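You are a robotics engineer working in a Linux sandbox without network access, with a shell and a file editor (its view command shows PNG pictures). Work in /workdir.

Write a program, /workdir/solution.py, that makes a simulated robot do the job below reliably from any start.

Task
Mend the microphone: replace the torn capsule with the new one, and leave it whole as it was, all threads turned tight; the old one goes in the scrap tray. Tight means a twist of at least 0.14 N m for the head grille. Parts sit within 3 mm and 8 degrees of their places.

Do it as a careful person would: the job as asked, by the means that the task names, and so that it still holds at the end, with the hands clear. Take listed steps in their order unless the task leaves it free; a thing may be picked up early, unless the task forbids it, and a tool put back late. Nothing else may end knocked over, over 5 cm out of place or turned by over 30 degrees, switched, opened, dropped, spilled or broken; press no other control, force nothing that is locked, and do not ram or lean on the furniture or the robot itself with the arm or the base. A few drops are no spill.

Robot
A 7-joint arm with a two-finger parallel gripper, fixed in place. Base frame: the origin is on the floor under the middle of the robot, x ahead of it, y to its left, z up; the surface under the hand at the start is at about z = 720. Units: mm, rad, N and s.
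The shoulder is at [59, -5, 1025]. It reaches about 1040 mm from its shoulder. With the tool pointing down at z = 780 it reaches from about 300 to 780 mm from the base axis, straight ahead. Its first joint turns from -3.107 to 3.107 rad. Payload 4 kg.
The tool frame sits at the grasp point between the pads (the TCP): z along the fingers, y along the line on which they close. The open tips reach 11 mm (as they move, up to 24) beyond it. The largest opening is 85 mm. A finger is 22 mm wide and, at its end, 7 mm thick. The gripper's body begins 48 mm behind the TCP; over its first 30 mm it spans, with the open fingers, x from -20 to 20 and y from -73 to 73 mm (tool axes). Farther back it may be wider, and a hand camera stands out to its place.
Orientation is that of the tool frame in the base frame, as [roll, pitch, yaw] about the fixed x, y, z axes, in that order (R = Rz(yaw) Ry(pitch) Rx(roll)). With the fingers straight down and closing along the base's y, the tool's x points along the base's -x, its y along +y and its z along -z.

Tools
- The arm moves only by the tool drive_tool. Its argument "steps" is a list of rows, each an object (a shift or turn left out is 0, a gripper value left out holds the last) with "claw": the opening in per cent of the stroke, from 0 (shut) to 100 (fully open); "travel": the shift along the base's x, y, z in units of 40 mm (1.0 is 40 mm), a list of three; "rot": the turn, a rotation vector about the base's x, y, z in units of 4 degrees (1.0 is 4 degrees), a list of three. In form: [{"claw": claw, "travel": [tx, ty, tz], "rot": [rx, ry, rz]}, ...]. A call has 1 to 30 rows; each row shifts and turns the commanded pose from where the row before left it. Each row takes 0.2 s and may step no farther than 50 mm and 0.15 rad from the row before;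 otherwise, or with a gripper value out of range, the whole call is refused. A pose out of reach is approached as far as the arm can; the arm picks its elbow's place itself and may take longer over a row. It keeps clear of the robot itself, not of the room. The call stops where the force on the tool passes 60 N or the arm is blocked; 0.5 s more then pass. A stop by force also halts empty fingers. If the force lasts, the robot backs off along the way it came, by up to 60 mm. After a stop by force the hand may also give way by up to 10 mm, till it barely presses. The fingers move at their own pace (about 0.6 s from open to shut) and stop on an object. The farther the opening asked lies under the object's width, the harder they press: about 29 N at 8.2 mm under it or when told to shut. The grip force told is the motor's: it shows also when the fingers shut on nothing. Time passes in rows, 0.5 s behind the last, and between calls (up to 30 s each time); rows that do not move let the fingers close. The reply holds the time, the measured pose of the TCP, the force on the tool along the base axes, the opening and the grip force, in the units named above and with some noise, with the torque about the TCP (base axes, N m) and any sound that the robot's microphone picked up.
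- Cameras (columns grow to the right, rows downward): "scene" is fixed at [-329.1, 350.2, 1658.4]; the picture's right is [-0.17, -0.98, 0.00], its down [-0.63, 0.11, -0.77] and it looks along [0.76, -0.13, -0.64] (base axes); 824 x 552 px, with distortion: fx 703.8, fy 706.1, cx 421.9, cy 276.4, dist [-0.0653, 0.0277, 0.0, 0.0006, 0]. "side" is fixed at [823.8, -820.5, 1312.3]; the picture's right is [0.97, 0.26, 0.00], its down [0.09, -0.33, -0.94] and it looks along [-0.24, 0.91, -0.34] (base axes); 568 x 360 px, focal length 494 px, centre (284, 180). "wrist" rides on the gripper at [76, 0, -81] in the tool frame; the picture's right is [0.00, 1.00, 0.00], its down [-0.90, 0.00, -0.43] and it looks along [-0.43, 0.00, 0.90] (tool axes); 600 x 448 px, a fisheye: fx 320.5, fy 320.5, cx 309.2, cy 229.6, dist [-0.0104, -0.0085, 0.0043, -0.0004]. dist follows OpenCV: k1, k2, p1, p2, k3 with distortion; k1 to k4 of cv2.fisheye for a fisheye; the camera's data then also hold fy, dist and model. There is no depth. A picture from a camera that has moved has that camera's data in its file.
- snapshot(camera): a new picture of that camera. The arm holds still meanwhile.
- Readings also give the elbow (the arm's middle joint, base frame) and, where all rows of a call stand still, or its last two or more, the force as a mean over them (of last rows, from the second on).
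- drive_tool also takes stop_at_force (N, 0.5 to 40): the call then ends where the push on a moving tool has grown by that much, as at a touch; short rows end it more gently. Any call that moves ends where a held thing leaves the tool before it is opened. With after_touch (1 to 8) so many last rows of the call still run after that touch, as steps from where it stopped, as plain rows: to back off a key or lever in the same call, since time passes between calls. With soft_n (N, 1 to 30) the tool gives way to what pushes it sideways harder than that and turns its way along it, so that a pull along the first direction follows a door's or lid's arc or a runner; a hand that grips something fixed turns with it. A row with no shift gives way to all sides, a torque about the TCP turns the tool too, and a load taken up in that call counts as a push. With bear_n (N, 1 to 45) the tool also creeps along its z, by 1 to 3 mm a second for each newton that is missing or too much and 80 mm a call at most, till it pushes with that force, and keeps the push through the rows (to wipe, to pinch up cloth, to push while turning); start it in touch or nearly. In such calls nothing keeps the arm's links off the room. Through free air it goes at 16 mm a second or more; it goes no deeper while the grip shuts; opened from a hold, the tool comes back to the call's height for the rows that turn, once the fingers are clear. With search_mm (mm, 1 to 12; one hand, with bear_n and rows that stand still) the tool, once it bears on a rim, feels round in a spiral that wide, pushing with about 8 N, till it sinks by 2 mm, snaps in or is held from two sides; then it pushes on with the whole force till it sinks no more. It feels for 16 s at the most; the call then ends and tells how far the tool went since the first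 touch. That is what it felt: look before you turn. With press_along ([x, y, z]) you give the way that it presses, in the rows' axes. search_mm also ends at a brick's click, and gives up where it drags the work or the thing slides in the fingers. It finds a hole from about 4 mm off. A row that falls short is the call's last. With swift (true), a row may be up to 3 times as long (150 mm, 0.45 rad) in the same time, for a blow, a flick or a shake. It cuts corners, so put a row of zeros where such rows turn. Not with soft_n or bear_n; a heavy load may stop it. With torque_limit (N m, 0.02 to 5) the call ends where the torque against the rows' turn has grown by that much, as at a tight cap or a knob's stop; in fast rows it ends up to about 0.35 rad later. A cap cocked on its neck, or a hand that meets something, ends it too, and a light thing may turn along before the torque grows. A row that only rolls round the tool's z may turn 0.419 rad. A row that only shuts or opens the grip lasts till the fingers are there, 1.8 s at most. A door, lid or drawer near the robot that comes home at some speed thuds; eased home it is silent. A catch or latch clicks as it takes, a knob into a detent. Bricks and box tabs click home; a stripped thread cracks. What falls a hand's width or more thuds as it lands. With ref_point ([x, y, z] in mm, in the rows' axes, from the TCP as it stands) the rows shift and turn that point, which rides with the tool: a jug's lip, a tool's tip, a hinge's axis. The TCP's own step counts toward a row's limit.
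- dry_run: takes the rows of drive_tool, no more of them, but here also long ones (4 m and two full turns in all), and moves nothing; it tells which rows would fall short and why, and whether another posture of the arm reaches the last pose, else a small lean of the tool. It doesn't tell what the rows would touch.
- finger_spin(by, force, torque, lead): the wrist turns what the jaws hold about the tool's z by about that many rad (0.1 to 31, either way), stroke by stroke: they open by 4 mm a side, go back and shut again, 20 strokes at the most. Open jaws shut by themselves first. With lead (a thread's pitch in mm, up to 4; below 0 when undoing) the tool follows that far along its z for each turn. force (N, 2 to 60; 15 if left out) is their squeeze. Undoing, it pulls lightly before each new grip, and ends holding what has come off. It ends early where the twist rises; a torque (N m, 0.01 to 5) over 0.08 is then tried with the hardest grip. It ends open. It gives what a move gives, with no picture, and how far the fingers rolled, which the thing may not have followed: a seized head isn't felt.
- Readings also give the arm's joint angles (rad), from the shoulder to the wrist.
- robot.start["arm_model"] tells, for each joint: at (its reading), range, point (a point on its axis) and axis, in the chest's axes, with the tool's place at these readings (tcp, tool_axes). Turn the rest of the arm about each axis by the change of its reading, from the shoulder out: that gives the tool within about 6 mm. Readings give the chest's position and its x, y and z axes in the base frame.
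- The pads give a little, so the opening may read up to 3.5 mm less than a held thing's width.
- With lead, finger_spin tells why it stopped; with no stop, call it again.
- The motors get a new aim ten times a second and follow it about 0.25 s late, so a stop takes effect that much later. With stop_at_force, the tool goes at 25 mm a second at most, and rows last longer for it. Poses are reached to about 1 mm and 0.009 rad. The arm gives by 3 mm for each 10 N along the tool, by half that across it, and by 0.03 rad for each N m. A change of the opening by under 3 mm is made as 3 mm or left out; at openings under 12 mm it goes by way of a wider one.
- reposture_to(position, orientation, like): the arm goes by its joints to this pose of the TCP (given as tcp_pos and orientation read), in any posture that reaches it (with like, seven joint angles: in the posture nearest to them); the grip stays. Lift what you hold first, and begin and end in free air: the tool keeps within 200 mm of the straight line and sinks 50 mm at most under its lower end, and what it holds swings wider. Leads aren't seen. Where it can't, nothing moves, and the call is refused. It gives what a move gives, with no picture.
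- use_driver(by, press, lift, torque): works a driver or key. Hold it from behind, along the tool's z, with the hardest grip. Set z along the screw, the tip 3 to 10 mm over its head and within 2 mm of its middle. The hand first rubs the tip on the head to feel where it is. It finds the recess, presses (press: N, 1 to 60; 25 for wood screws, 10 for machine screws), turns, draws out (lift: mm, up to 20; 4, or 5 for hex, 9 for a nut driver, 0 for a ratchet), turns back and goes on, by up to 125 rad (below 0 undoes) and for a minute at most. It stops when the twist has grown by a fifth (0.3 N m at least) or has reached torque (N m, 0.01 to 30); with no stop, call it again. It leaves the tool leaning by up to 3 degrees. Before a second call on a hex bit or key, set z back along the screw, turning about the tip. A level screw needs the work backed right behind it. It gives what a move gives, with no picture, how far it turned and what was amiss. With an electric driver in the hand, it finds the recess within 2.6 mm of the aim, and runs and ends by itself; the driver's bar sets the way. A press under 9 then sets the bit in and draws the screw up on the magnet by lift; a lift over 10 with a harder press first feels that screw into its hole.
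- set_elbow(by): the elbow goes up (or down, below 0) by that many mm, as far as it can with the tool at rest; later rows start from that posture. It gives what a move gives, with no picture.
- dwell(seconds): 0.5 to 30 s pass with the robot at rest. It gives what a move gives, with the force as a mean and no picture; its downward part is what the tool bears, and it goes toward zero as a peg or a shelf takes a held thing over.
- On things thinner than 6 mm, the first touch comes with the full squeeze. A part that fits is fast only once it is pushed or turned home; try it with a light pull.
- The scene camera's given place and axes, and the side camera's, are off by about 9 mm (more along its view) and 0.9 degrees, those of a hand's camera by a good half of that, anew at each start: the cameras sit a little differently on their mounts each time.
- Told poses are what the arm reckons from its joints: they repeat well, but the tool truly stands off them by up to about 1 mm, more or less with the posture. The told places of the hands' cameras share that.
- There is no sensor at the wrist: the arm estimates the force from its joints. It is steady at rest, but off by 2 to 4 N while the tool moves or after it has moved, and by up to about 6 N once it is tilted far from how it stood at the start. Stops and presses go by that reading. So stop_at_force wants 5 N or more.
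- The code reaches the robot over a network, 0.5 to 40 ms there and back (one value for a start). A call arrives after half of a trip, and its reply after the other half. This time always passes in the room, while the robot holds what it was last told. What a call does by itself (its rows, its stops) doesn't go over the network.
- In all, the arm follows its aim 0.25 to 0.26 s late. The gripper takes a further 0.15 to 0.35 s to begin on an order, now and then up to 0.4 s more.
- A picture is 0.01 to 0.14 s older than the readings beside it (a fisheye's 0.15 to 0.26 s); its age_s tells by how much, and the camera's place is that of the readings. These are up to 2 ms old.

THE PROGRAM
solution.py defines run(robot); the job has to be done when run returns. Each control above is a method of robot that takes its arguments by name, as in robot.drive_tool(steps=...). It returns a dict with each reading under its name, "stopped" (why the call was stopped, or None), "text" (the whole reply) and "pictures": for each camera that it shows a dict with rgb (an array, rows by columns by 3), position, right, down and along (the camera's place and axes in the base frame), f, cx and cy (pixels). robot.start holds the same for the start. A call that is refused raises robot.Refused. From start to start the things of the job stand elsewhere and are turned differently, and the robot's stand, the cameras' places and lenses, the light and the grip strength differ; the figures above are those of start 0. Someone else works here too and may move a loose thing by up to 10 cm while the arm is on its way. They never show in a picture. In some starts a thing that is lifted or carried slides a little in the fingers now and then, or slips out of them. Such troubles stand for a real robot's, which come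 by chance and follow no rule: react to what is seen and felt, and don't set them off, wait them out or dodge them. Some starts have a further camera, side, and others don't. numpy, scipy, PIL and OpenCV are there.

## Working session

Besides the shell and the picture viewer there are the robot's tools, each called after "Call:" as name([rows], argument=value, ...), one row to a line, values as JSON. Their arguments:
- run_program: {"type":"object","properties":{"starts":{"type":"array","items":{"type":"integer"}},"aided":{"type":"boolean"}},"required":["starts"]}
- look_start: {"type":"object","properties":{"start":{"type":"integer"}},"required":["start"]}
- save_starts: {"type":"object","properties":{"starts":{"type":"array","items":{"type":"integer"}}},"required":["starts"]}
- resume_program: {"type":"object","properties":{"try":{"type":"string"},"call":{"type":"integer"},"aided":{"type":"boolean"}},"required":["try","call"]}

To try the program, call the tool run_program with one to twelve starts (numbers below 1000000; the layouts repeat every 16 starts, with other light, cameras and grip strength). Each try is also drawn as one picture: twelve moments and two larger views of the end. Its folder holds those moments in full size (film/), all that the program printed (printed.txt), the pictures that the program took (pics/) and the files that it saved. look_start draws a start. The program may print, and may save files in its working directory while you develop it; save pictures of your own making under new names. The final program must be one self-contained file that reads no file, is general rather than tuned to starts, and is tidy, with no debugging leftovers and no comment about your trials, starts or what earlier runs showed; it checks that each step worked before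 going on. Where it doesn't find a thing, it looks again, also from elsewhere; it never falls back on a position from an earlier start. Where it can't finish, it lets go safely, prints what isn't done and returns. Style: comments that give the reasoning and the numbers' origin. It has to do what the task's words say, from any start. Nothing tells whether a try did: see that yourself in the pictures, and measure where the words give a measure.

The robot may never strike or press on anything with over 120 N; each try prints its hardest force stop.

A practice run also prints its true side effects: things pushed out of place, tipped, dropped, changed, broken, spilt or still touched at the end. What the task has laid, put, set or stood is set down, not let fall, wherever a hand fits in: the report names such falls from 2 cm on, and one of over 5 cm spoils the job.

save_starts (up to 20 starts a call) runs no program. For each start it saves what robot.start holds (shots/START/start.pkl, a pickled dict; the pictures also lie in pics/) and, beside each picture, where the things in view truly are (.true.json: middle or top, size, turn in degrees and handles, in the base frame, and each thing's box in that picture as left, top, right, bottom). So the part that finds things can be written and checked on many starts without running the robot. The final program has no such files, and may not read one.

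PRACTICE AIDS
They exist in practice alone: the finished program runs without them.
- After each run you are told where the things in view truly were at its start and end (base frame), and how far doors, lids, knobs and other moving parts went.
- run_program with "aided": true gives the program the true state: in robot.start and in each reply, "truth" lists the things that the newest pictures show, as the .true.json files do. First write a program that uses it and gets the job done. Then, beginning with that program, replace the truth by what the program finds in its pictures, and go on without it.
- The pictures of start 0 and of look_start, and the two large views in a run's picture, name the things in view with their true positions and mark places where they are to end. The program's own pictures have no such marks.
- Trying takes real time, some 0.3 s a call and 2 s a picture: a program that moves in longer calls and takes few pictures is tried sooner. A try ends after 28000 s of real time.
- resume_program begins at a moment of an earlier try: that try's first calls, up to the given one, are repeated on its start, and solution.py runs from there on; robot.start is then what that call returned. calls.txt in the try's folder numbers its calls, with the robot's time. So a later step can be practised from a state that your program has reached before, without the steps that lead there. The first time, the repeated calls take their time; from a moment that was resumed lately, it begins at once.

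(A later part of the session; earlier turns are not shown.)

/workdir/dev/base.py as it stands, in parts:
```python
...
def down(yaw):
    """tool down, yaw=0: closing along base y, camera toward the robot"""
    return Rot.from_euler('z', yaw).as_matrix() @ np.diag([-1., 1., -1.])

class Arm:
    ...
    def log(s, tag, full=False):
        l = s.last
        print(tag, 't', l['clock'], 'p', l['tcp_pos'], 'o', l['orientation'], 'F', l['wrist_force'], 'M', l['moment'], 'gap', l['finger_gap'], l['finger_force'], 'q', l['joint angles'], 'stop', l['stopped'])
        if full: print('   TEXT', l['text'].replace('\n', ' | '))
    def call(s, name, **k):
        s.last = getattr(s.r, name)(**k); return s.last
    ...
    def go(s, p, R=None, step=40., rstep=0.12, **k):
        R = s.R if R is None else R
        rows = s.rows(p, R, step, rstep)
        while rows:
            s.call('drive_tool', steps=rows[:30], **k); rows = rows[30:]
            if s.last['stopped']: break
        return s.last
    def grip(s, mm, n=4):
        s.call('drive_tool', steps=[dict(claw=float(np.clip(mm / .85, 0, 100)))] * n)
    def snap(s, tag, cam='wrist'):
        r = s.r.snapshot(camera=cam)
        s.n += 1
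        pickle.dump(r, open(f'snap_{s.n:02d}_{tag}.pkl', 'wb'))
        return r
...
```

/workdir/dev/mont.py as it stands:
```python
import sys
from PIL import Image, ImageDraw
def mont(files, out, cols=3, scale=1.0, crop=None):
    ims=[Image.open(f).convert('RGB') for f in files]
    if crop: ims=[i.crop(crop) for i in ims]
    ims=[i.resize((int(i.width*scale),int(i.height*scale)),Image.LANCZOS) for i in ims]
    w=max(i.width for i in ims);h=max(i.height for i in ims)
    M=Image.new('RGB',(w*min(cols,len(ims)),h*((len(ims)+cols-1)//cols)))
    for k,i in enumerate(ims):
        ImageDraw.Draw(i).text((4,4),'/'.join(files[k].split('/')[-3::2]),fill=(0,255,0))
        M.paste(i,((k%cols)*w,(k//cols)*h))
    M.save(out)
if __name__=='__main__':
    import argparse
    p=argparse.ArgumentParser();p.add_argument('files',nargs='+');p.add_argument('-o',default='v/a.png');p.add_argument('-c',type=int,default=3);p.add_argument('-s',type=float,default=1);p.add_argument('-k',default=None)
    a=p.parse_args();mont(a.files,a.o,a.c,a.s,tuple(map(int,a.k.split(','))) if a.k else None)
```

```bash
cd /workdir; d=$(ls -d runs/*/ | tail -1); cat $d/calls.txt; cat $d/printed.txt; ls $d/pics
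```

```text
1 7.0 s reposture_to
2 7.0 s snapshot
3 8.1 s drive_tool
4 9.4 s drive_tool
5 10.1 s drive_tool
6 10.1 s snapshot
7 83.3 s finger_spin
8 83.3 s snapshot
9 150.2 s finger_spin
10 150.2 s snapshot
11 225.2 s finger_spin
12 225.2 s snapshot
above t 7.0 p [568.4, 200.5, 1019.5] o [-3.136, 0.002, 0.787] F [-0.6, -0.5, -0.7] M [0.24, -0.18, 0.13] gap 85.0 0.0 q [0.407, 0.595, 0.07, 1.119, -0.044, 1.433, 0.445] stop None
   TEXT clock: 7.0 | tcp_pos: [568.4, 200.5, 1019.5] | orientation: [-3.136, 0.002, 0.787] | wrist_force: [-0.6, -0.5, -0.7] | moment: [0.24, -0.18, 0.13] | finger_gap: 85.0 | finger_force: 0.0 | joint angles: [0.407, 0.595, 0.07, 1.119, -0.044, 1.433, 0.445] | elbow: [278.8, 87.9, 1373.1] | chest position: [0.1, -0.0, 1024.8] | chest axes: [[1.0, 0.0, 0.0], [0.0, 1.0, 0.0], [0.0, 0.0, 1.0]]
above t 8.1 p [567.6, 199.2, 940.4] o [3.137, -0.003, 0.787] F [0.8, -0.7, -0.4] M [0.15, -0.26, 0.06] gap 85.0 0.3 q [0.408, 0.637, 0.063, 1.304, -0.035, 1.199, 0.442] stop None
down t 9.4 p [567.9, 200.4, 889.7] o [-3.14, 0.002, 0.785] F [-1.7, -0.4, -0.5] M [0.12, -0.39, -0.04] gap 85.0 0.2 q [0.403, 0.695, 0.054, 1.368, -0.04, 1.082, 0.443] stop None
down t 10.1 p [567.9, 200.4, 890.6] o [-3.14, 0.002, 0.785] F [-1.6, -0.5, -0.7] M [0.15, -0.35, -0.03] gap 85.0 0.1 q [0.403, 0.693, 0.054, 1.368, -0.04, 1.082, 0.443] stop None
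spin t 83.3 p [567.4, 200.5, 895.7] o [3.135, 0.0, 0.717] F [-0.8, -0.2, -1.4] M [0.01, -0.28, 0.11] gap 68.2 0.0 q [0.335, 0.688, -0.075, 1.365, 0.061, 1.087, 0.295] stop None
   TEXT clock: 83.3 | tcp_pos: [567.4, 200.5, 895.7] | orientation: [3.135, 0.0, 0.717] | wrist_force: [-0.8, -0.2, -1.4] | mean force: [-0.76, -0.18, -1.47] | moment: [0.01, -0.28, 0.11] | finger_gap: 68.2 | finger_force: 0.0 | joint angles: [0.335, 0.688, -0.075, 1.365, 0.061, 1.087, 0.295] | elbow: [313.8, 82.9, 1350.0] | chest position: [0.1, -0.0, 1024.8] | chest axes: [[1.0, 0.0, 0.0], [0.0, 1.0, 0.0], [0.0, 0.0, 1.0]] | fingers rolled: -12.497 | strokes: 6
[{'name': 'capsule', 'centre': [653.0, 73.0, 761.0], 'size': [32.0, 12.0, 46.0], 'yaw': -45.0, 'tilt': 0, 'foot_top_z': [738.0, 784.0]}, {'name': 'head grille', 'centre': [568.0, 200.0, 878.0], 'size': [55.0, 55.0, 73.0], 'yaw': -50.0, 'tilt': 0, 'foot_top_z': [841.0, 914.0]}, {'name': 'scrap tray', 'top': [469.0, 363.0, 736.0], 'size': [100.0, 100.0], 'yaw': -45.0}, {'name': 'announcer microphone', 'centre': [568.0, 200.0, 795.0], 'size': [140.0, 140.0, 126.0], 'yaw': -45.0, 'tilt': 0, 'foot_top_z': [732.0, 858.0]}, {'name': 'blue work board', 'centre': [547.0, 179.0, 733.0], 'size': [520.0, 320.0, 26.0], 'yaw': -45.0, 'tilt': 0, 'foot_top_z': [720.0, 746.0]}, {'name': 'scrap tray', 'centre': [469.0, 363.0, 743.0], 'size': [110.0, 110.0, 22.0], 'yaw': -45.0, 'tilt': 0, 'foot_top_z': [732.0, 754.0]}, {'name': 'microphone leaflet', 'centre': [721.0, 433.0, 853.0], 'size': [420.0, 193.0, 265.0], 'yaw': -38.0, 'tilt': 0, 'foot_top_z': [720.0, 985.0]}, {'name': 'red synthesiser plug', 'centre': [887.0, -51.0, 727.0], 'size': [14.0, 14.0, 76.0], 'yaw': -45.0, 'tilt': 90, 'foot_top_z': [720.0, 734.0]}]
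spin t 150.2 p [568.3, 200.1, 899.4] o [3.141, 0.005, 1.708] F [-0.7, 0.3, -0.3] M [0.02, -0.23, 0.1] gap 68.2 0.1 q [0.175, 0.721, -0.368, 1.346, 0.271, 1.126, 1.134] stop None
   TEXT clock: 150.2 | tcp_pos: [568.3, 200.1, 899.4] | orientation: [3.141, 0.005, 1.708] | wrist_force: [-0.7, 0.3, -0.3] | mean force: [-0.75, 0.21, -0.28] | moment: [0.02, -0.23, 0.1] | finger_gap: 68.2 | finger_force: 0.1 | joint angles: [0.175, 0.721, -0.368, 1.346, 0.271, 1.126, 1.134] | elbow: [333.0, 42.0, 1342.9] | chest position: [0.1, -0.0, 1024.8] | chest axes: [[1.0, 0.0, 0.0], [0.0, 1.0, 0.0], [0.0, 0.0, 1.0]] | fingers rolled: -10.437 | strokes: 6
[{'name': 'capsule', 'centre': [653.0, 73.0, 761.0], 'size': [32.0, 12.0, 46.0], 'yaw': -45.0, 'tilt': 0, 'foot_top_z': [738.0, 784.0]}, {'name': 'head grille', 'centre': [569.0, 201.0, 879.0], 'size': [55.0, 55.0, 73.0], 'yaw': 125.0, 'tilt': 0, 'foot_top_z': [843.0, 916.0]}, {'name': 'scrap tray', 'top': [469.0, 363.0, 736.0], 'size': [100.0, 100.0], 'yaw': -45.0}, {'name': 'announcer microphone', 'centre': [569.0, 201.0, 795.0], 'size': [140.0, 140.0, 126.0], 'yaw': -42.0, 'tilt': 0, 'foot_top_z': [732.0, 858.0]}, {'name': 'blue work board', 'centre': [547.0, 179.0, 733.0], 'size': [520.0, 320.0, 26.0], 'yaw': -45.0, 'tilt': 0, 'foot_top_z': [720.0, 746.0]}, {'name': 'scrap tray', 'centre': [469.0, 363.0, 743.0], 'size': [110.0, 110.0, 22.0], 'yaw': -45.0, 'tilt': 0, 'foot_top_z': [732.0, 754.0]}, {'name': 'microphone leaflet', 'centre': [721.0, 433.0, 853.0], 'size': [420.0, 193.0, 265.0], 'yaw': -38.0, 'tilt': 0, 'foot_top_z': [720.0, 985.0]}, {'name': 'red synthesiser plug', 'centre': [887.0, -51.0, 727.0], 'size': [14.0, 14.0, 76.0], 'yaw': -45.0, 'tilt': 90, 'foot_top_z': [720.0, 734.0]}]
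spin t 225.2 p [569.2, 202.6, 904.0] o [-3.14, -0.01, 2.052] F [-0.6, -0.8, -1.0] M [0.18, -0.32, -0.03] gap 68.2 0.1 q [0.117, 0.738, -0.471, 1.326, 0.328, 1.157, 1.438] stop None
   TEXT clock: 225.2 | tcp_pos: [569.2, 202.6, 904.0] | orientation: [-3.14, -0.01, 2.052] | wrist_force: [-0.6, -0.8, -1.0] | mean force: [-0.67, -0.83, -1.05] | moment: [0.18, -0.32, -0.03] | finger_gap: 68.2 | finger_force: 0.1 | joint angles: [0.117, 0.738, -0.471, 1.326, 0.328, 1.157, 1.438] | elbow: [339.8, 26.9, 1338.0] | chest position: [0.1, -0.0, 1024.8] | chest axes: [[1.0, 0.0, 0.0], [0.0, 1.0, 0.0], [0.0, 0.0, 1.0]] | fingers rolled: -6.702 | strokes: 9
[{'name': 'capsule', 'centre': [653.0, 73.0, 761.0], 'size': [32.0, 12.0, 46.0], 'yaw': -45.0, 'tilt': 0, 'foot_top_z': [738.0, 784.0]}, {'name': 'head grille', 'centre': [571.0, 200.0, 879.0], 'size': [55.0, 55.0, 73.0], 'yaw': 143.0, 'tilt': 0, 'foot_top_z': [843.0, 916.0]}, {'name': 'scrap tray', 'top': [469.0, 363.0, 736.0], 'size': [100.0, 100.0], 'yaw': -45.0}, {'name': 'announcer microphone', 'centre': [571.0, 200.0, 795.0], 'size': [140.0, 140.0, 126.0], 'yaw': -24.0, 'tilt': 0, 'foot_top_z': [732.0, 858.0]}, {'name': 'blue work board', 'centre': [547.0, 179.0, 733.0], 'size': [520.0, 320.0, 26.0], 'yaw': -45.0, 'tilt': 0, 'foot_top_z': [720.0, 746.0]}, {'name': 'scrap tray', 'centre': [469.0, 363.0, 743.0], 'size': [110.0, 110.0, 22.0], 'yaw': -45.0, 'tilt': 0, 'foot_top_z': [732.0, 754.0]}, {'name': 'microphone leaflet', 'centre': [721.0, 433.0, 853.0], 'size': [420.0, 193.0, 265.0], 'yaw': -38.0, 'tilt': 0, 'foot_top_z': [720.0, 985.0]}, {'name': 'red synthesiser plug', 'centre': [887.0, -51.0, 727.0], 'size': [14.0, 14.0, 76.0], 'yaw': -45.0, 'tilt': 90, 'foot_top_z': [720.0, 734.0]}]
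000_scene.json
000_scene.png
000_side.json
000_side.png
000_wrist.json
000_wrist.png
003_wrist.json
003_wrist.png
007_wrist.json
007_wrist.png
010_wrist.json
010_wrist.png
013_wrist.json
013_wrist.png
016_wrist.json
016_wrist.png
```

```bash
cd /workdir; python3 dev/mont.py runs/003_start0/pics/0{03,07,10,13,16}_wrist.png; ls runs/003_start0/film
```

```text
00_0s.png
01_0s.png
02_7s.png
03_7s.png
04_83s.png
05_83s.png
06_150s.png
07_150s.png
08_225s.png
09_225s.png
10_225s.png
11_225s.png
```

View /workdir/v/a.png

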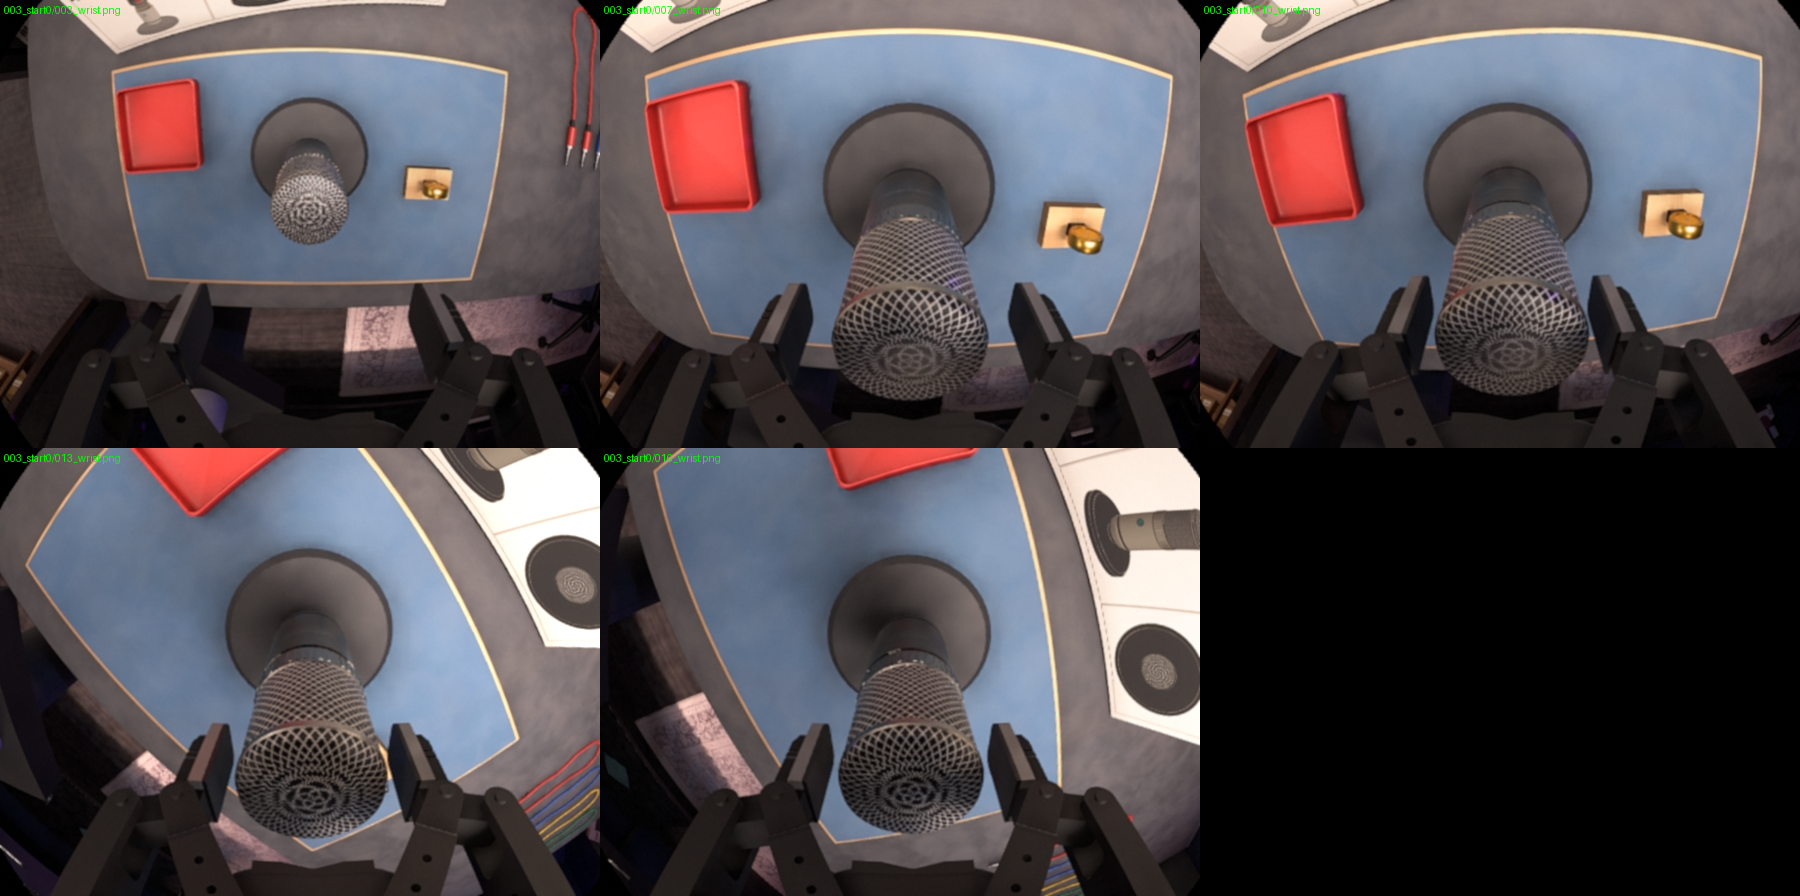

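```bash
cd /workdir; cat >> dev/base.py <<'EOF'
def tr(a, names=('head grille','announcer microphone')):
    print('     ', [(x['name'], x.get('centre'), x['yaw'], x.get('tilt'), x.get('foot_top_z')) for x in a.last['truth'] if x['name'] in names or 'foam' in x['name'] or 'torn' in x['name']])
def dz(a, d, n=1, **k):
    a.call('drive_tool', steps=[dict(travel=[0, 0, d / 40 / n])] * n + [{}] * 2, **k)
EOF
cat > dev/e1.py <<'EOF'
def run(robot):
    a = Arm(robot)
    a.last = robot.dwell(seconds=0.5); a.log('s')
    dz(a, -6); a.log('dz')
    a.grip(48); a.log('grip'); tr(a)
    for i in range(8):
        dz(a, 2); a.log('up'); a.last['truth'] = a.snap('u')['truth']; tr(a)
EOF
cat dev/base.py dev/e1.py > solution.py
```

```text
(no output)
```

Call:
resume_program(try="003_start0", call=9, aided=true)

```text
start 0: the program ran to its end; ended at 164 s after 19 calls; force stops 0; side effects: mic grille is still touched; picture: runs/004_start0/film.png
truly, at the start (base frame, mm): capsule middle [653.0, 73.0, 761.0], turned -45.0 degrees; head grille middle [568.0, 200.0, 875.0], turned -45.0 degrees; scrap tray top [469.0, 363.0, 736.0], turned -45.0 degrees; announcer microphone middle [568.0, 200.0, 795.0], turned -45.0 degrees; blue work board middle [547.0, 179.0, 733.0], turned -45.0 degrees
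truly, at the end (base frame, mm): capsule middle [653.0, 73.0, 761.0], turned -45.0 degrees; head grille middle [569.0, 201.0, 895.0], turned 125.0 degrees; scrap tray top [469.0, 363.0, 736.0], turned -45.0 degrees; announcer microphone middle [569.0, 201.0, 795.0], turned -42.0 degrees; blue work board middle [547.0, 179.0, 733.0], turned -45.0 degrees; scrap tray middle [469.0, 363.0, 743.0], turned -45.0 degrees; microphone leaflet middle [721.0, 433.0, 853.0], turned -38.0 degrees; red synthesiser plug middle [887.0, -51.0, 727.0], turned -45.0 degrees
[0.175, 0.724, -0.367, 1.349, 0.272, 1.117, 1.133] stop None
      [('head grille', [569.0, 201.0, 881.0], 125.0, 0, [845.0, 918.0]), ('announcer microphone', [569.0, 201.0, 795.0], -42.0, 0, [732.0, 858.0])]
up t 156.8 p [568.3, 200.4, 896.7] o [-3.141, 0.005, 1.709] F [-0.1, 0.4, -1.5] M [0.04, -0.14, -0.03] gap 54.2 17.1 q [0.175, 0.723, -0.367, 1.347, 0.272, 1.122, 1.133] stop None
      [('head grille', [569.0, 201.0, 883.0], 125.0, 0, [846.0, 919.0]), ('announcer microphone', [569.0, 201.0, 795.0], -42.0, 0, [732.0, 858.0])]
up t 158.0 p [568.3, 200.3, 898.5] o [-3.141, 0.005, 1.709] F [0.0, 0.4, -1.8] M [0.04, -0.12, -0.07] gap 54.2 16.9 q [0.175, 0.721, -0.368, 1.344, 0.271, 1.126, 1.134] stop None
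      [('head grille', [569.0, 201.0, 885.0], 125.0, 0, [848.0, 921.0]), ('announcer microphone', [569.0, 201.0, 795.0], -42.0, 0, [732.0, 858.0])]
up t 159.1 p [568.3, 200.3, 901.4] o [-3.141, 0.005, 1.709] F [-0.1, 0.4, -1.9] M [0.06, -0.09, -0.05] gap 54.2 17.0 q [0.175, 0.717, -0.368, 1.34, 0.271, 1.133, 1.134] stop None
      [('head grille', [569.0, 200.0, 888.0], 125.0, 0, [851.0, 924.0]), ('announcer microphone', [569.0, 201.0, 795.0], -42.0, 0, [732.0, 858.0])]
up t 160.2 p [568.2, 200.3, 903.2] o [-3.141, 0.005, 1.709] F [-0.5, 0.5, -2.0] M [0.02, -0.09, -0.07] gap 54.2 17.3 q [0.175, 0.716, -0.37, 1.339, 0.269, 1.138, 1.136] stop None
      [('head grille', [569.0, 200.0, 889.0], 125.0, 0, [853.0, 926.0]), ('announcer microphone', [569.0, 201.0, 795.0], -42.0, 0, [732.0, 858.0])]
up t 161.4 p [568.1, 200.4, 905.0] o [-3.141, 0.005, 1.709] F [-0.6, 0.4, -1.8] M [-0.01, -0.11, -0.03] gap 54.2 17.3 q [0.173, 0.714, -0.37, 1.335, 0.269, 1.141, 1.136] stop None
      [('head grille', [569.0, 200.0, 891.0], 125.0, 0, [855.0, 928.0]), ('announcer microphone', [569.0, 201.0, 795.0], -42.0, 0, [732.0, 858.0])]
up t 162.5 p [568.3, 200.1, 906.7] o [-3.141, 0.005, 1.709] F [-0.2, 0.7, -1.6] M [-0.09, -0.06, 0.03] gap 54.2 16.9 q [0.173, 0.712, -0.37, 1.333, 0.267, 1.147, 1.136] stop None
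      [('head grille', [569.0, 200.0, 893.0], 125.0, 0, [856.0, 929.0]), ('announcer microphone', [569.0, 201.0, 795.0], -42.0, 0, [732.0, 858.0])]
up t 163.7 p [568.3, 200.2, 909.4] o [-3.141, 0.005, 1.709] F [-0.1, 0.9, -1.9] M [-0.19, -0.08, 0.03] gap 54.2 17.1 q [0.173, 0.71, -0.372, 1.328, 0.267, 1.154, 1.138] stop None
      [('head grille', [569.0, 201.0, 895.0], 125.0, 0, [859.0, 932.0]), ('announcer microphone', [569.0, 201.0, 795.0], -42.0, 0, [732.0, 858.0])]
```

```bash
cd /workdir; d=$(ls -d runs/*/ | tail -1); cat $d/printed.txt; ls $d/pics
```

```text
s t 151.2 p [568.3, 200.3, 899.2] o [-3.141, 0.005, 1.709] F [-0.7, 0.2, -0.3] M [0.04, -0.22, 0.1] gap 68.2 0.1 q [0.175, 0.721, -0.368, 1.346, 0.271, 1.126, 1.134] stop None
dz t 152.3 p [568.4, 200.4, 892.9] o [-3.141, 0.005, 1.709] F [-0.8, 0.6, 0.7] M [0.03, -0.28, 0.17] gap 68.2 0.2 q [0.175, 0.728, -0.367, 1.353, 0.274, 1.112, 1.131] stop None
grip t 154.6 p [568.3, 200.4, 893.0] o [-3.141, 0.005, 1.709] F [-0.8, 0.7, 0.9] M [0.02, -0.27, 0.15] gap 54.2 16.8 q [0.175, 0.728, -0.367, 1.353, 0.274, 1.114, 1.131] stop None
      [('head grille', [569.0, 201.0, 879.0], 125.0, 0, [843.0, 916.0]), ('announcer microphone', [569.0, 201.0, 795.0], -42.0, 0, [732.0, 858.0])]
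up t 155.7 p [568.4, 200.5, 895.3] o [-3.141, 0.005, 1.709] F [-0.7, 0.4, -0.9] M [0.05, -0.2, -0.03] gap 54.2 17.0 q [0.175, 0.724, -0.367, 1.349, 0.272, 1.117, 1.133] stop None
      [('head grille', [569.0, 201.0, 881.0], 125.0, 0, [845.0, 918.0]), ('announcer microphone', [569.0, 201.0, 795.0], -42.0, 0, [732.0, 858.0])]
up t 156.8 p [568.3, 200.4, 896.7] o [-3.141, 0.005, 1.709] F [-0.1, 0.4, -1.5] M [0.04, -0.14, -0.03] gap 54.2 17.1 q [0.175, 0.723, -0.367, 1.347, 0.272, 1.122, 1.133] stop None
      [('head grille', [569.0, 201.0, 883.0], 125.0, 0, [846.0, 919.0]), ('announcer microphone', [569.0, 201.0, 795.0], -42.0, 0, [732.0, 858.0])]
up t 158.0 p [568.3, 200.3, 898.5] o [-3.141, 0.005, 1.709] F [0.0, 0.4, -1.8] M [0.04, -0.12, -0.07] gap 54.2 16.9 q [0.175, 0.721, -0.368, 1.344, 0.271, 1.126, 1.134] stop None
      [('head grille', [569.0, 201.0, 885.0], 125.0, 0, [848.0, 921.0]), ('announcer microphone', [569.0, 201.0, 795.0], -42.0, 0, [732.0, 858.0])]
up t 159.1 p [568.3, 200.3, 901.4] o [-3.141, 0.005, 1.709] F [-0.1, 0.4, -1.9] M [0.06, -0.09, -0.05] gap 54.2 17.0 q [0.175, 0.717, -0.368, 1.34, 0.271, 1.133, 1.134] stop None
      [('head grille', [569.0, 200.0, 888.0], 125.0, 0, [851.0, 924.0]), ('announcer microphone', [569.0, 201.0, 795.0], -42.0, 0, [732.0, 858.0])]
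up t 160.2 p [568.2, 200.3, 903.2] o [-3.141, 0.005, 1.709] F [-0.5, 0.5, -2.0] M [0.02, -0.09, -0.07] gap 54.2 17.3 q [0.175, 0.716, -0.37, 1.339, 0.269, 1.138, 1.136] stop None
      [('head grille', [569.0, 200.0, 889.0], 125.0, 0, [853.0, 926.0]), ('announcer microphone', [569.0, 201.0, 795.0], -42.0, 0, [732.0, 858.0])]
up t 161.4 p [568.1, 200.4, 905.0] o [-3.141, 0.005, 1.709] F [-0.6, 0.4, -1.8] M [-0.01, -0.11, -0.03] gap 54.2 17.3 q [0.173, 0.714, -0.37, 1.335, 0.269, 1.141, 1.136] stop None
      [('head grille', [569.0, 200.0, 891.0], 125.0, 0, [855.0, 928.0]), ('announcer microphone', [569.0, 201.0, 795.0], -42.0, 0, [732.0, 858.0])]
up t 162.5 p [568.3, 200.1, 906.7] o [-3.141, 0.005, 1.709] F [-0.2, 0.7, -1.6] M [-0.09, -0.06, 0.03] gap 54.2 16.9 q [0.173, 0.712, -0.37, 1.333, 0.267, 1.147, 1.136] stop None
      [('head grille', [569.0, 200.0, 893.0], 125.0, 0, [856.0, 929.0]), ('announcer microphone', [569.0, 201.0, 795.0], -42.0, 0, [732.0, 858.0])]
up t 163.7 p [568.3, 200.2, 909.4] o [-3.141, 0.005, 1.709] F [-0.1, 0.9, -1.9] M [-0.19, -0.08, 0.03] gap 54.2 17.1 q [0.173, 0.71, -0.372, 1.328, 0.267, 1.154, 1.138] stop None
      [('head grille', [569.0, 201.0, 895.0], 125.0, 0, [859.0, 932.0]), ('announcer microphone', [569.0, 201.0, 795.0], -42.0, 0, [732.0, 858.0])]
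018_wrist.json
018_wrist.png
020_wrist.json
020_wrist.png
022_wrist.json
022_wrist.png
025_wrist.json
025_wrist.png
027_wrist.json
027_wrist.png
029_wrist.json
029_wrist.png
031_wrist.json
031_wrist.png
033_wrist.json
033_wrist.png
```

```bash
cd /workdir; cat >> dev/base.py <<'EOF'
def B(x, y, z, c=(547, 179), yaw=np.radians(-45)):
    return np.array([c[0] + x * np.cos(yaw) - y * np.sin(yaw), c[1] + x * np.sin(yaw) + y * np.cos(yaw), z])
def alltruth(r):
    for x in r['truth']:
        if x['name'] not in ('blue work board', 'scrap tray', 'microphone leaflet') and 'plug' not in x['name']: print('     ', x)
EOF
cat > dev/e1.py <<'EOF'
def run(robot):
    a = Arm(robot)
    a.last = robot.dwell(seconds=0.5); a.log('s')
    m = a.p
    for i in range(4):
        dz(a, 18, 3); a.log('up'); alltruth(a.snap('u'))
    alltruth(a.snap('s', 'scene')); a.snap('s', 'side')
    yaw = np.radians(-45)
    a.go(B(-120, -90, 985), down(yaw)); a.log('over')
    a.go(B(-120, -90, 800), down(yaw)); a.log('over')
    a.snap('held')
    dz(a, -30, 6, stop_at_force=6); a.log('touch', True)
    a.grip(85); a.log('open')
    a.go(B(-120, -90, 960), down(yaw)); a.log('over')
    alltruth(a.snap('parked'))
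    a.go([m[0], m[1], 960], down(yaw)); a.log('over')
    alltruth(a.snap('foam'))
    a.go([m[0], m[1], 915], down(yaw)); a.log('over')
    alltruth(a.snap('foam'))
    a.snap('s', 'scene'); a.snap('s', 'side')
EOF
cat dev/base.py dev/e1.py > solution.py
```

```text
(no output)
```

Call:
resume_program(try="004_start0", call=27, aided=true)

```text
start 0: the program ran to its end; ended at 181 s after 24 calls; force stops 0; side effects: none; picture: runs/005_start0/film.png
truly, at the start (base frame, mm): capsule middle [653.0, 73.0, 761.0], turned -45.0 degrees; head grille middle [568.0, 200.0, 875.0], turned -45.0 degrees; scrap tray top [469.0, 363.0, 736.0], turned -45.0 degrees; announcer microphone middle [568.0, 200.0, 795.0], turned -45.0 degrees; blue work board middle [547.0, 179.0, 733.0], turned -45.0 degrees
truly, at the end (base frame, mm): capsule middle [653.0, 73.0, 761.0], turned -45.0 degrees; pop screen middle [569.0, 201.0, 877.0], turned -42.0 degrees; head grille middle [400.0, 201.0, 768.0], turned 162.0 degrees; scrap tray top [469.0, 363.0, 736.0], turned -45.0 degrees; announcer microphone middle [569.0, 201.0, 795.0], turned -42.0 degrees; blue work board middle [547.0, 179.0, 733.0], turned -45.0 degrees; scrap tray middle [469.0, 363.0, 743.0], turned -45.0 degrees; microphone leaflet middle [721.0, 433.0, 853.0], turned -38.0 degrees; red synthesiser plug middle [887.0, -51.0, 727.0], turned -45.0 degrees
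 the tool got
open t 177.4 p [399.5, 200.9, 782.1] o [3.138, -0.002, 2.353] F [-1.7, -0.2, -0.1] M [0.02, -0.42, 0.2] gap 85.0 0.1 q [0.236, 0.668, -0.417, 2.016, 0.496, 0.555, 1.353] stop None
over t 178.9 p [398.0, 200.2, 960.2] o [-3.14, 0.002, 2.362] F [0.1, -0.9, -2.3] M [0.35, -0.25, 0.21] gap 85.0 0.0 q [0.054, 0.363, -0.641, 1.789, 0.246, 1.07, 1.58] stop None
      {'name': 'capsule', 'centre': [653.0, 73.0, 761.0], 'size': [32.0, 12.0, 46.0], 'yaw': -45.0, 'tilt': 0, 'foot_top_z': [738.0, 784.0]}
      {'name': 'pop screen', 'centre': [569.0, 201.0, 877.0], 'size': [42.0, 42.0, 53.0], 'yaw': -42.0, 'tilt': 0, 'foot_top_z': [850.0, 903.0]}
      {'name': 'head grille', 'centre': [400.0, 201.0, 768.0], 'size': [55.0, 55.0, 73.0], 'yaw': 162.0, 'tilt': 0, 'foot_top_z': [732.0, 805.0]}
      {'name': 'announcer microphone', 'centre': [569.0, 201.0, 795.0], 'size': [140.0, 140.0, 126.0], 'yaw': -42.0, 'tilt': 0, 'foot_top_z': [732.0, 858.0]}
over t 180.5 p [568.8, 200.4, 960.2] o [-3.136, -0.005, 2.355] F [-0.7, -0.9, -1.3] M [0.17, -0.26, 0.12] gap 85.0 0.0 q [0.087, 0.7, -0.553, 1.227, 0.353, 1.316, 1.731] stop None
      {'name': 'capsule', 'centre': [653.0, 73.0, 761.0], 'size': [32.0, 12.0, 46.0], 'yaw': -45.0, 'tilt': 0, 'foot_top_z': [738.0, 784.0]}
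      {'name': 'pop screen', 'centre': [569.0, 201.0, 877.0], 'size': [42.0, 42.0, 53.0], 'yaw': -42.0, 'tilt': 0, 'foot_top_z': [850.0, 903.0]}
      {'name': 'head grille', 'centre': [400.0, 201.0, 768.0], 'size': [55.0, 55.0, 73.0], 'yaw': 162.0, 'tilt': 0, 'foot_top_z': [732.0, 805.0]}
      {'name': 'announcer microphone', 'centre': [569.0, 201.0, 795.0], 'size': [140.0, 140.0, 126.0], 'yaw': -42.0, 'tilt': 0, 'foot_top_z': [732.0, 858.0]}
over t 181.4 p [568.1, 201.0, 915.1] o [3.14, 0.005, 2.355] F [-1.2, -0.5, -0.9] M [0.18, -0.35, 0.09] gap 85.0 0.0 q [0.091, 0.731, -0.536, 1.323, 0.382, 1.183, 1.698] stop None
      {'name': 'capsule', 'centre': [653.0, 73.0, 761.0], 'size': [32.0, 12.0, 46.0], 'yaw': -45.0, 'tilt': 0, 'foot_top_z': [738.0, 784.0]}
      {'name': 'pop screen', 'centre': [569.0, 201.0, 877.0], 'size': [42.0, 42.0, 53.0], 'yaw': -42.0, 'tilt': 0, 'foot_top_z': [850.0, 903.0]}
      {'name': 'head grille', 'centre': [400.0, 201.0, 768.0], 'size': [55.0, 55.0, 73.0], 'yaw': 162.0, 'tilt': 0, 'foot_top_z': [732.0, 805.0]}
      {'name': 'announcer microphone', 'centre': [569.0, 201.0, 795.0], 'size': [140.0, 140.0, 126.0], 'yaw': -42.0, 'tilt': 0, 'foot_top_z': [732.0, 858.0]}
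```

```bash
cd /workdir; cat runs/004_start0/calls.txt | tail -5; d=$(ls -d runs/*/ | tail -1); cat $d/printed.txt; ls $d/pics | grep png
```

```text
24 161.4 s snapshot
25 162.5 s drive_tool
26 162.5 s snapshot
27 163.7 s drive_tool
28 163.7 s snapshot
s t 164.7 p [568.4, 200.3, 909.1] o [-3.141, 0.005, 1.709] F [-0.1, 0.9, -2.0] M [-0.18, -0.07, 0.03] gap 54.2 17.4 q [0.173, 0.71, -0.372, 1.33, 0.267, 1.152, 1.138] stop None
up t 166.2 p [568.1, 200.1, 926.7] o [-3.141, 0.005, 1.709] F [0.2, -0.8, -2.1] M [0.23, -0.24, -0.01] gap 54.2 17.7 q [0.171, 0.691, -0.377, 1.302, 0.26, 1.196, 1.145] stop None
      {'name': 'capsule', 'centre': [653.0, 73.0, 761.0], 'size': [32.0, 12.0, 46.0], 'yaw': -45.0, 'tilt': 0, 'foot_top_z': [738.0, 784.0]}
      {'name': 'pop screen', 'centre': [569.0, 201.0, 877.0], 'size': [42.0, 42.0, 53.0], 'yaw': -42.0, 'tilt': 0, 'foot_top_z': [850.0, 903.0]}
      {'name': 'head grille', 'centre': [569.0, 200.0, 913.0], 'size': [55.0, 55.0, 73.0], 'yaw': 125.0, 'tilt': 0, 'foot_top_z': [876.0, 949.0]}
      {'name': 'announcer microphone', 'centre': [569.0, 201.0, 795.0], 'size': [140.0, 140.0, 126.0], 'yaw': -42.0, 'tilt': 0, 'foot_top_z': [732.0, 858.0]}
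up t 167.7 p [568.0, 200.3, 944.5] o [-3.141, 0.005, 1.709] F [-0.3, -1.6, -1.5] M [0.37, -0.2, 0.08] gap 54.2 17.4 q [0.171, 0.675, -0.38, 1.271, 0.253, 1.243, 1.152] stop None
      {'name': 'capsule', 'centre': [653.0, 73.0, 761.0], 'size': [32.0, 12.0, 46.0], 'yaw': -45.0, 'tilt': 0, 'foot_top_z': [738.0, 784.0]}
      {'name': 'pop screen', 'centre': [569.0, 201.0, 877.0], 'size': [42.0, 42.0, 53.0], 'yaw': -42.0, 'tilt': 0, 'foot_top_z': [850.0, 903.0]}
      {'name': 'head grille', 'centre': [568.0, 200.0, 931.0], 'size': [55.0, 55.0, 73.0], 'yaw': 125.0, 'tilt': 0, 'foot_top_z': [894.0, 967.0]}
      {'name': 'announcer microphone', 'centre': [569.0, 201.0, 795.0], 'size': [140.0, 140.0, 126.0], 'yaw': -42.0, 'tilt': 0, 'foot_top_z': [732.0, 858.0]}
up t 169.3 p [568.1, 200.2, 962.8] o [-3.141, 0.005, 1.709] F [-0.2, -1.0, -1.9] M [0.25, -0.26, -0.14] gap 54.2 17.1 q [0.171, 0.66, -0.384, 1.237, 0.246, 1.29, 1.159] stop None
      {'name': 'capsule', 'centre': [653.0, 73.0, 761.0], 'size': [32.0, 12.0, 46.0], 'yaw': -45.0, 'tilt': 0, 'foot_top_z': [738.0, 784.0]}
      {'name': 'pop screen', 'centre': [569.0, 201.0, 877.0], 'size': [42.0, 42.0, 53.0], 'yaw': -42.0, 'tilt': 0, 'foot_top_z': [850.0, 903.0]}
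      {'name': 'head grille', 'centre': [569.0, 200.0, 949.0], 'size': [55.0, 55.0, 73.0], 'yaw': 125.0, 'tilt': 0, 'foot_top_z': [912.0, 985.0]}
      {'name': 'announcer microphone', 'centre': [569.0, 201.0, 795.0], 'size': [140.0, 140.0, 126.0], 'yaw': -42.0, 'tilt': 0, 'foot_top_z': [732.0, 858.0]}
up t 170.8 p [568.4, 200.1, 981.5] o [-3.141, 0.005, 1.709] F [-0.1, 0.0, -2.2] M [0.21, -0.22, 0.0] gap 54.2 17.3 q [0.175, 0.648, -0.387, 1.197, 0.241, 1.34, 1.164] stop None
      {'name': 'capsule', 'centre': [653.0, 73.0, 761.0], 'size': [32.0, 12.0, 46.0], 'yaw': -45.0, 'tilt': 0, 'foot_top_z': [738.0, 784.0]}
      {'name': 'pop screen', 'centre': [569.0, 201.0, 877.0], 'size': [42.0, 42.0, 53.0], 'yaw': -42.0, 'tilt': 0, 'foot_top_z': [850.0, 903.0]}
      {'name': 'head grille', 'centre': [569.0, 200.0, 967.0], 'size': [55.0, 55.0, 73.0], 'yaw': 125.0, 'tilt': 0, 'foot_top_z': [931.0, 1004.0]}
      {'name': 'announcer microphone', 'centre': [569.0, 201.0, 795.0], 'size': [140.0, 140.0, 126.0], 'yaw': -42.0, 'tilt': 0, 'foot_top_z': [732.0, 858.0]}
      {'name': 'capsule', 'centre': [653.0, 73.0, 761.0], 'size': [32.0, 12.0, 46.0], 'yaw': -45.0, 'tilt': 0, 'foot_top_z': [738.0, 784.0]}
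      {'name': 'pop screen', 'centre': [569.0, 201.0, 877.0], 'size': [42.0, 42.0, 53.0], 'yaw': -42.0, 'tilt': 0, 'foot_top_z': [850.0, 903.0]}
      {'name': 'head grille', 'centre': [569.0, 200.0, 967.0], 'size': [55.0, 55.0, 73.0], 'yaw': 125.0, 'tilt': 0, 'foot_top_z': [931.0, 1004.0]}
      {'name': 'announcer microphone', 'centre': [569.0, 201.0, 795.0], 'size': [140.0, 140.0, 126.0], 'yaw': -42.0, 'tilt': 0, 'foot_top_z': [732.0, 858.0]}
over t 172.6 p [398.0, 199.6, 984.3] o [-3.14, 0.002, 2.356] F [0.9, 0.2, -1.7] M [-0.03, -0.06, 0.12] gap 54.2 16.8 q [0.059, 0.328, -0.623, 1.742, 0.209, 1.14, 1.611] stop None
over t 174.1 p [398.5, 200.8, 799.7] o [3.138, -0.001, 2.354] F [-0.2, -1.2, -1.2] M [0.2, -0.1, 0.14] gap 54.2 16.9 q [0.215, 0.632, -0.447, 2.007, 0.466, 0.6, 1.377] stop None
touch t 175.7 p [399.5, 200.8, 782.1] o [3.138, -0.002, 2.353] F [-1.6, -0.2, -0.6] M [0.0, -0.41, 0.22] gap 54.2 16.1 q [0.236, 0.668, -0.417, 2.016, 0.496, 0.555, 1.353] stop stopped in row 5: the force on the tool changed by as much as was asked; the commanded pose now lies on the row's line, as far along as the tool got
   TEXT clock: 175.7 | tcp_pos: [399.5, 200.8, 782.1] | orientation: [3.138, -0.002, 2.353] | wrist_force: [-1.6, -0.2, -0.6] | moment: [0.0, -0.41, 0.22] | finger_gap: 54.2 | finger_force: 16.1 | joint angles: [0.236, 0.668, -0.417, 2.016, 0.496, 0.555, 1.353] | elbow: [313.1, 54.9, 1357.0] | joints allow a turn about the tool's z of: [5.934, -2.269] | chest position: [0.1, -0.0, 1024.8] | chest axes: [[1.0, 0.0, 0.0], [0.0, 1.0, 0.0], [0.0, 0.0, 1.0]] | stopped in row 5: the force on the tool changed by as much as was asked; the commanded pose now lies on the row's line, as far along as the tool got
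open t 177.4 p [399.5, 200.9, 782.1] o [3.138, -0.002, 2.353] F [-1.7, -0.2, -0.1] M [0.02, -0.42, 0.2] gap 85.0 0.1 q [0.236, 0.668, -0.417, 2.016, 0.496, 0.555, 1.353] stop None
over t 178.9 p [398.0, 200.2, 960.2] o [-3.14, 0.002, 2.362] F [0.1, -0.9, -2.3] M [0.35, -0.25, 0.21] gap 85.0 0.0 q [0.054, 0.363, -0.641, 1.789, 0.246, 1.07, 1.58] stop None
      {'name': 'capsule', 'centre': [653.0, 73.0, 761.0], 'size': [32.0, 12.0, 46.0], 'yaw': -45.0, 'tilt': 0, 'foot_top_z': [738.0, 784.0]}
      {'name': 'pop screen', 'centre': [569.0, 201.0, 877.0], 'size': [42.0, 42.0, 53.0], 'yaw': -42.0, 'tilt': 0, 'foot_top_z': [850.0, 903.0]}
      {'name': 'head grille', 'centre': [400.0, 201.0, 768.0], 'size': [55.0, 55.0, 73.0], 'yaw': 162.0, 'tilt': 0, 'foot_top_z': [732.0, 805.0]}
      {'name': 'announcer microphone', 'centre': [569.0, 201.0, 795.0], 'size': [140.0, 140.0, 126.0], 'yaw': -42.0, 'tilt': 0, 'foot_top_z': [732.0, 858.0]}
over t 180.5 p [568.8, 200.4, 960.2] o [-3.136, -0.005, 2.355] F [-0.7, -0.9, -1.3] M [0.17, -0.26, 0.12] gap 85.0 0.0 q [0.087, 0.7, -0.553, 1.227, 0.353, 1.316, 1.731] stop None
      {'name': 'capsule', 'centre': [653.0, 73.0, 761.0], 'size': [32.0, 12.0, 46.0], 'yaw': -45.0, 'tilt': 0, 'foot_top_z': [738.0, 784.0]}
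      {'name': 'pop screen', 'centre': [569.0, 201.0, 877.0], 'size': [42.0, 42.0, 53.0], 'yaw': -42.0, 'tilt': 0, 'foot_top_z': [850.0, 903.0]}
      {'name': 'head grille', 'centre': [400.0, 201.0, 768.0], 'size': [55.0, 55.0, 73.0], 'yaw': 162.0, 'tilt': 0, 'foot_top_z': [732.0, 805.0]}
      {'name': 'announcer microphone', 'centre': [569.0, 201.0, 795.0], 'size': [140.0, 140.0, 126.0], 'yaw': -42.0, 'tilt': 0, 'foot_top_z': [732.0, 858.0]}
over t 181.4 p [568.1, 201.0, 915.1] o [3.14, 0.005, 2.355] F [-1.2, -0.5, -0.9] M [0.18, -0.35, 0.09] gap 85.0 0.0 q [0.091, 0.731, -0.536, 1.323, 0.382, 1.183, 1.698] stop None
      {'name': 'capsule', 'centre': [653.0, 73.0, 761.0], 'size': [32.0, 12.0, 46.0], 'yaw': -45.0, 'tilt': 0, 'foot_top_z': [738.0, 784.0]}
      {'name': 'pop screen', 'centre': [569.0, 201.0, 877.0], 'size': [42.0, 42.0, 53.0], 'yaw': -42.0, 'tilt': 0, 'foot_top_z': [850.0, 903.0]}
      {'name': 'head grille', 'centre': [400.0, 201.0, 768.0], 'size': [55.0, 55.0, 73.0], 'yaw': 162.0, 'tilt': 0, 'foot_top_z': [732.0, 805.0]}
      {'name': 'announcer microphone', 'centre': [569.0, 201.0, 795.0], 'size': [140.0, 140.0, 126.0], 'yaw': -42.0, 'tilt': 0, 'foot_top_z': [732.0, 858.0]}
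037_wrist.png
040_wrist.png
042_wrist.png
044_wrist.png
045_scene.png
046_side.png
049_wrist.png
053_wrist.png
056_wrist.png
058_wrist.png
059_scene.png
060_side.png
```

```bash
cd /workdir; python3 dev/mont.py runs/005_start0/pics/0{37,44,49,53,56,58}_wrist.png
```

```text
(no output)
```

View /workdir/v/a.png

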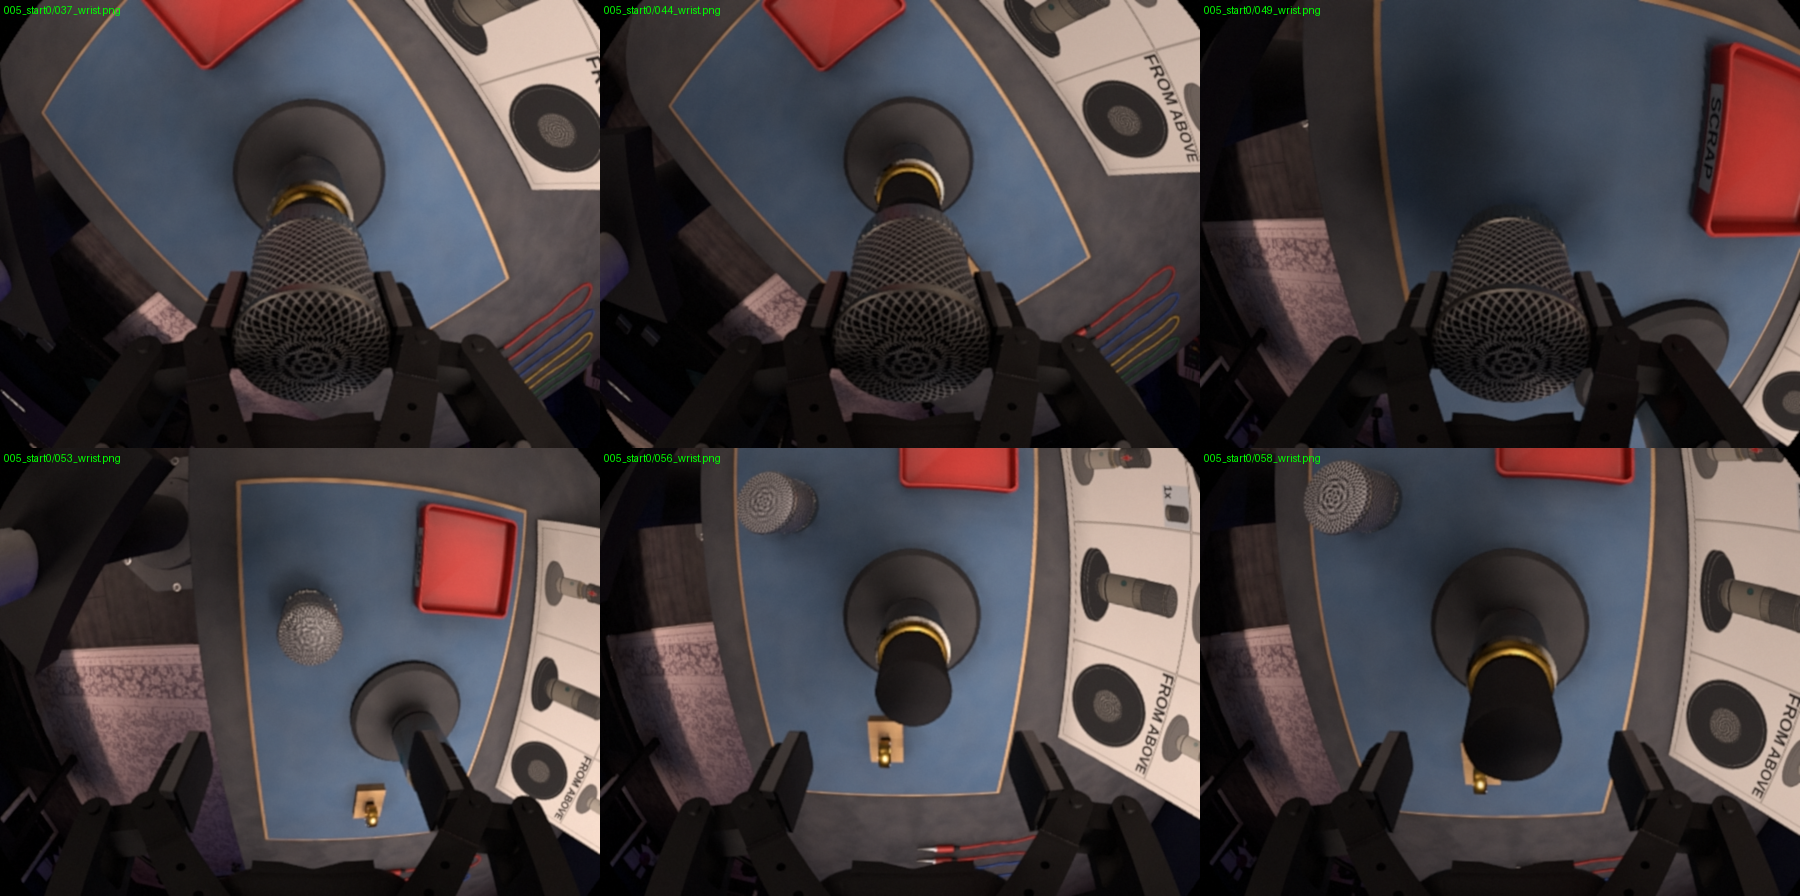

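```bash
cd /workdir; tail -2 runs/005_start0/calls.txt; cat > dev/e1.py <<'EOF'
def run(robot):
    a = Arm(robot)
    a.last = robot.dwell(seconds=0.5); a.log('s')
    m = np.array([569, 201, 0.])
    yaw = np.radians(-45)
    a.go([m[0], m[1], 886], down(yaw), step=15); a.log('over')
    a.snap('o')
    for w in (46, 42, 39):
        a.grip(w); a.log('grip')
    for i in range(5):
        dz(a, 2); a.log('up')
    alltruth(a.snap('u'))
    for i in range(3):
        dz(a, 20, 3); a.log('up')
    alltruth(a.snap('u'))
    a.go(B(60, -105, 960), down(yaw)); a.log('over')
    a.go(B(60, -105, 790), down(yaw)); a.log('over')
    a.snap('held')
    dz(a, -30, 6, stop_at_force=6); a.log('touch')
    a.grip(85); a.log('open')
    a.go(B(60, -105, 960), down(yaw)); a.log('over')
    alltruth(a.snap('parked'))
    for yaw in np.radians([-45, -90, -135]):
        a.go([m[0], m[1], 960], down(yaw)); a.log('over')
        alltruth(a.snap('foam'))
        a.go([m[0], m[1], 905], down(yaw)); a.log('over')
        a.snap('foam')
    a.snap('s', 'scene'); a.snap('s', 'side')
EOF
cat dev/base.py dev/e1.py > solution.py
```

```text
50 181.4 s snapshot
51 181.5 s snapshot
```

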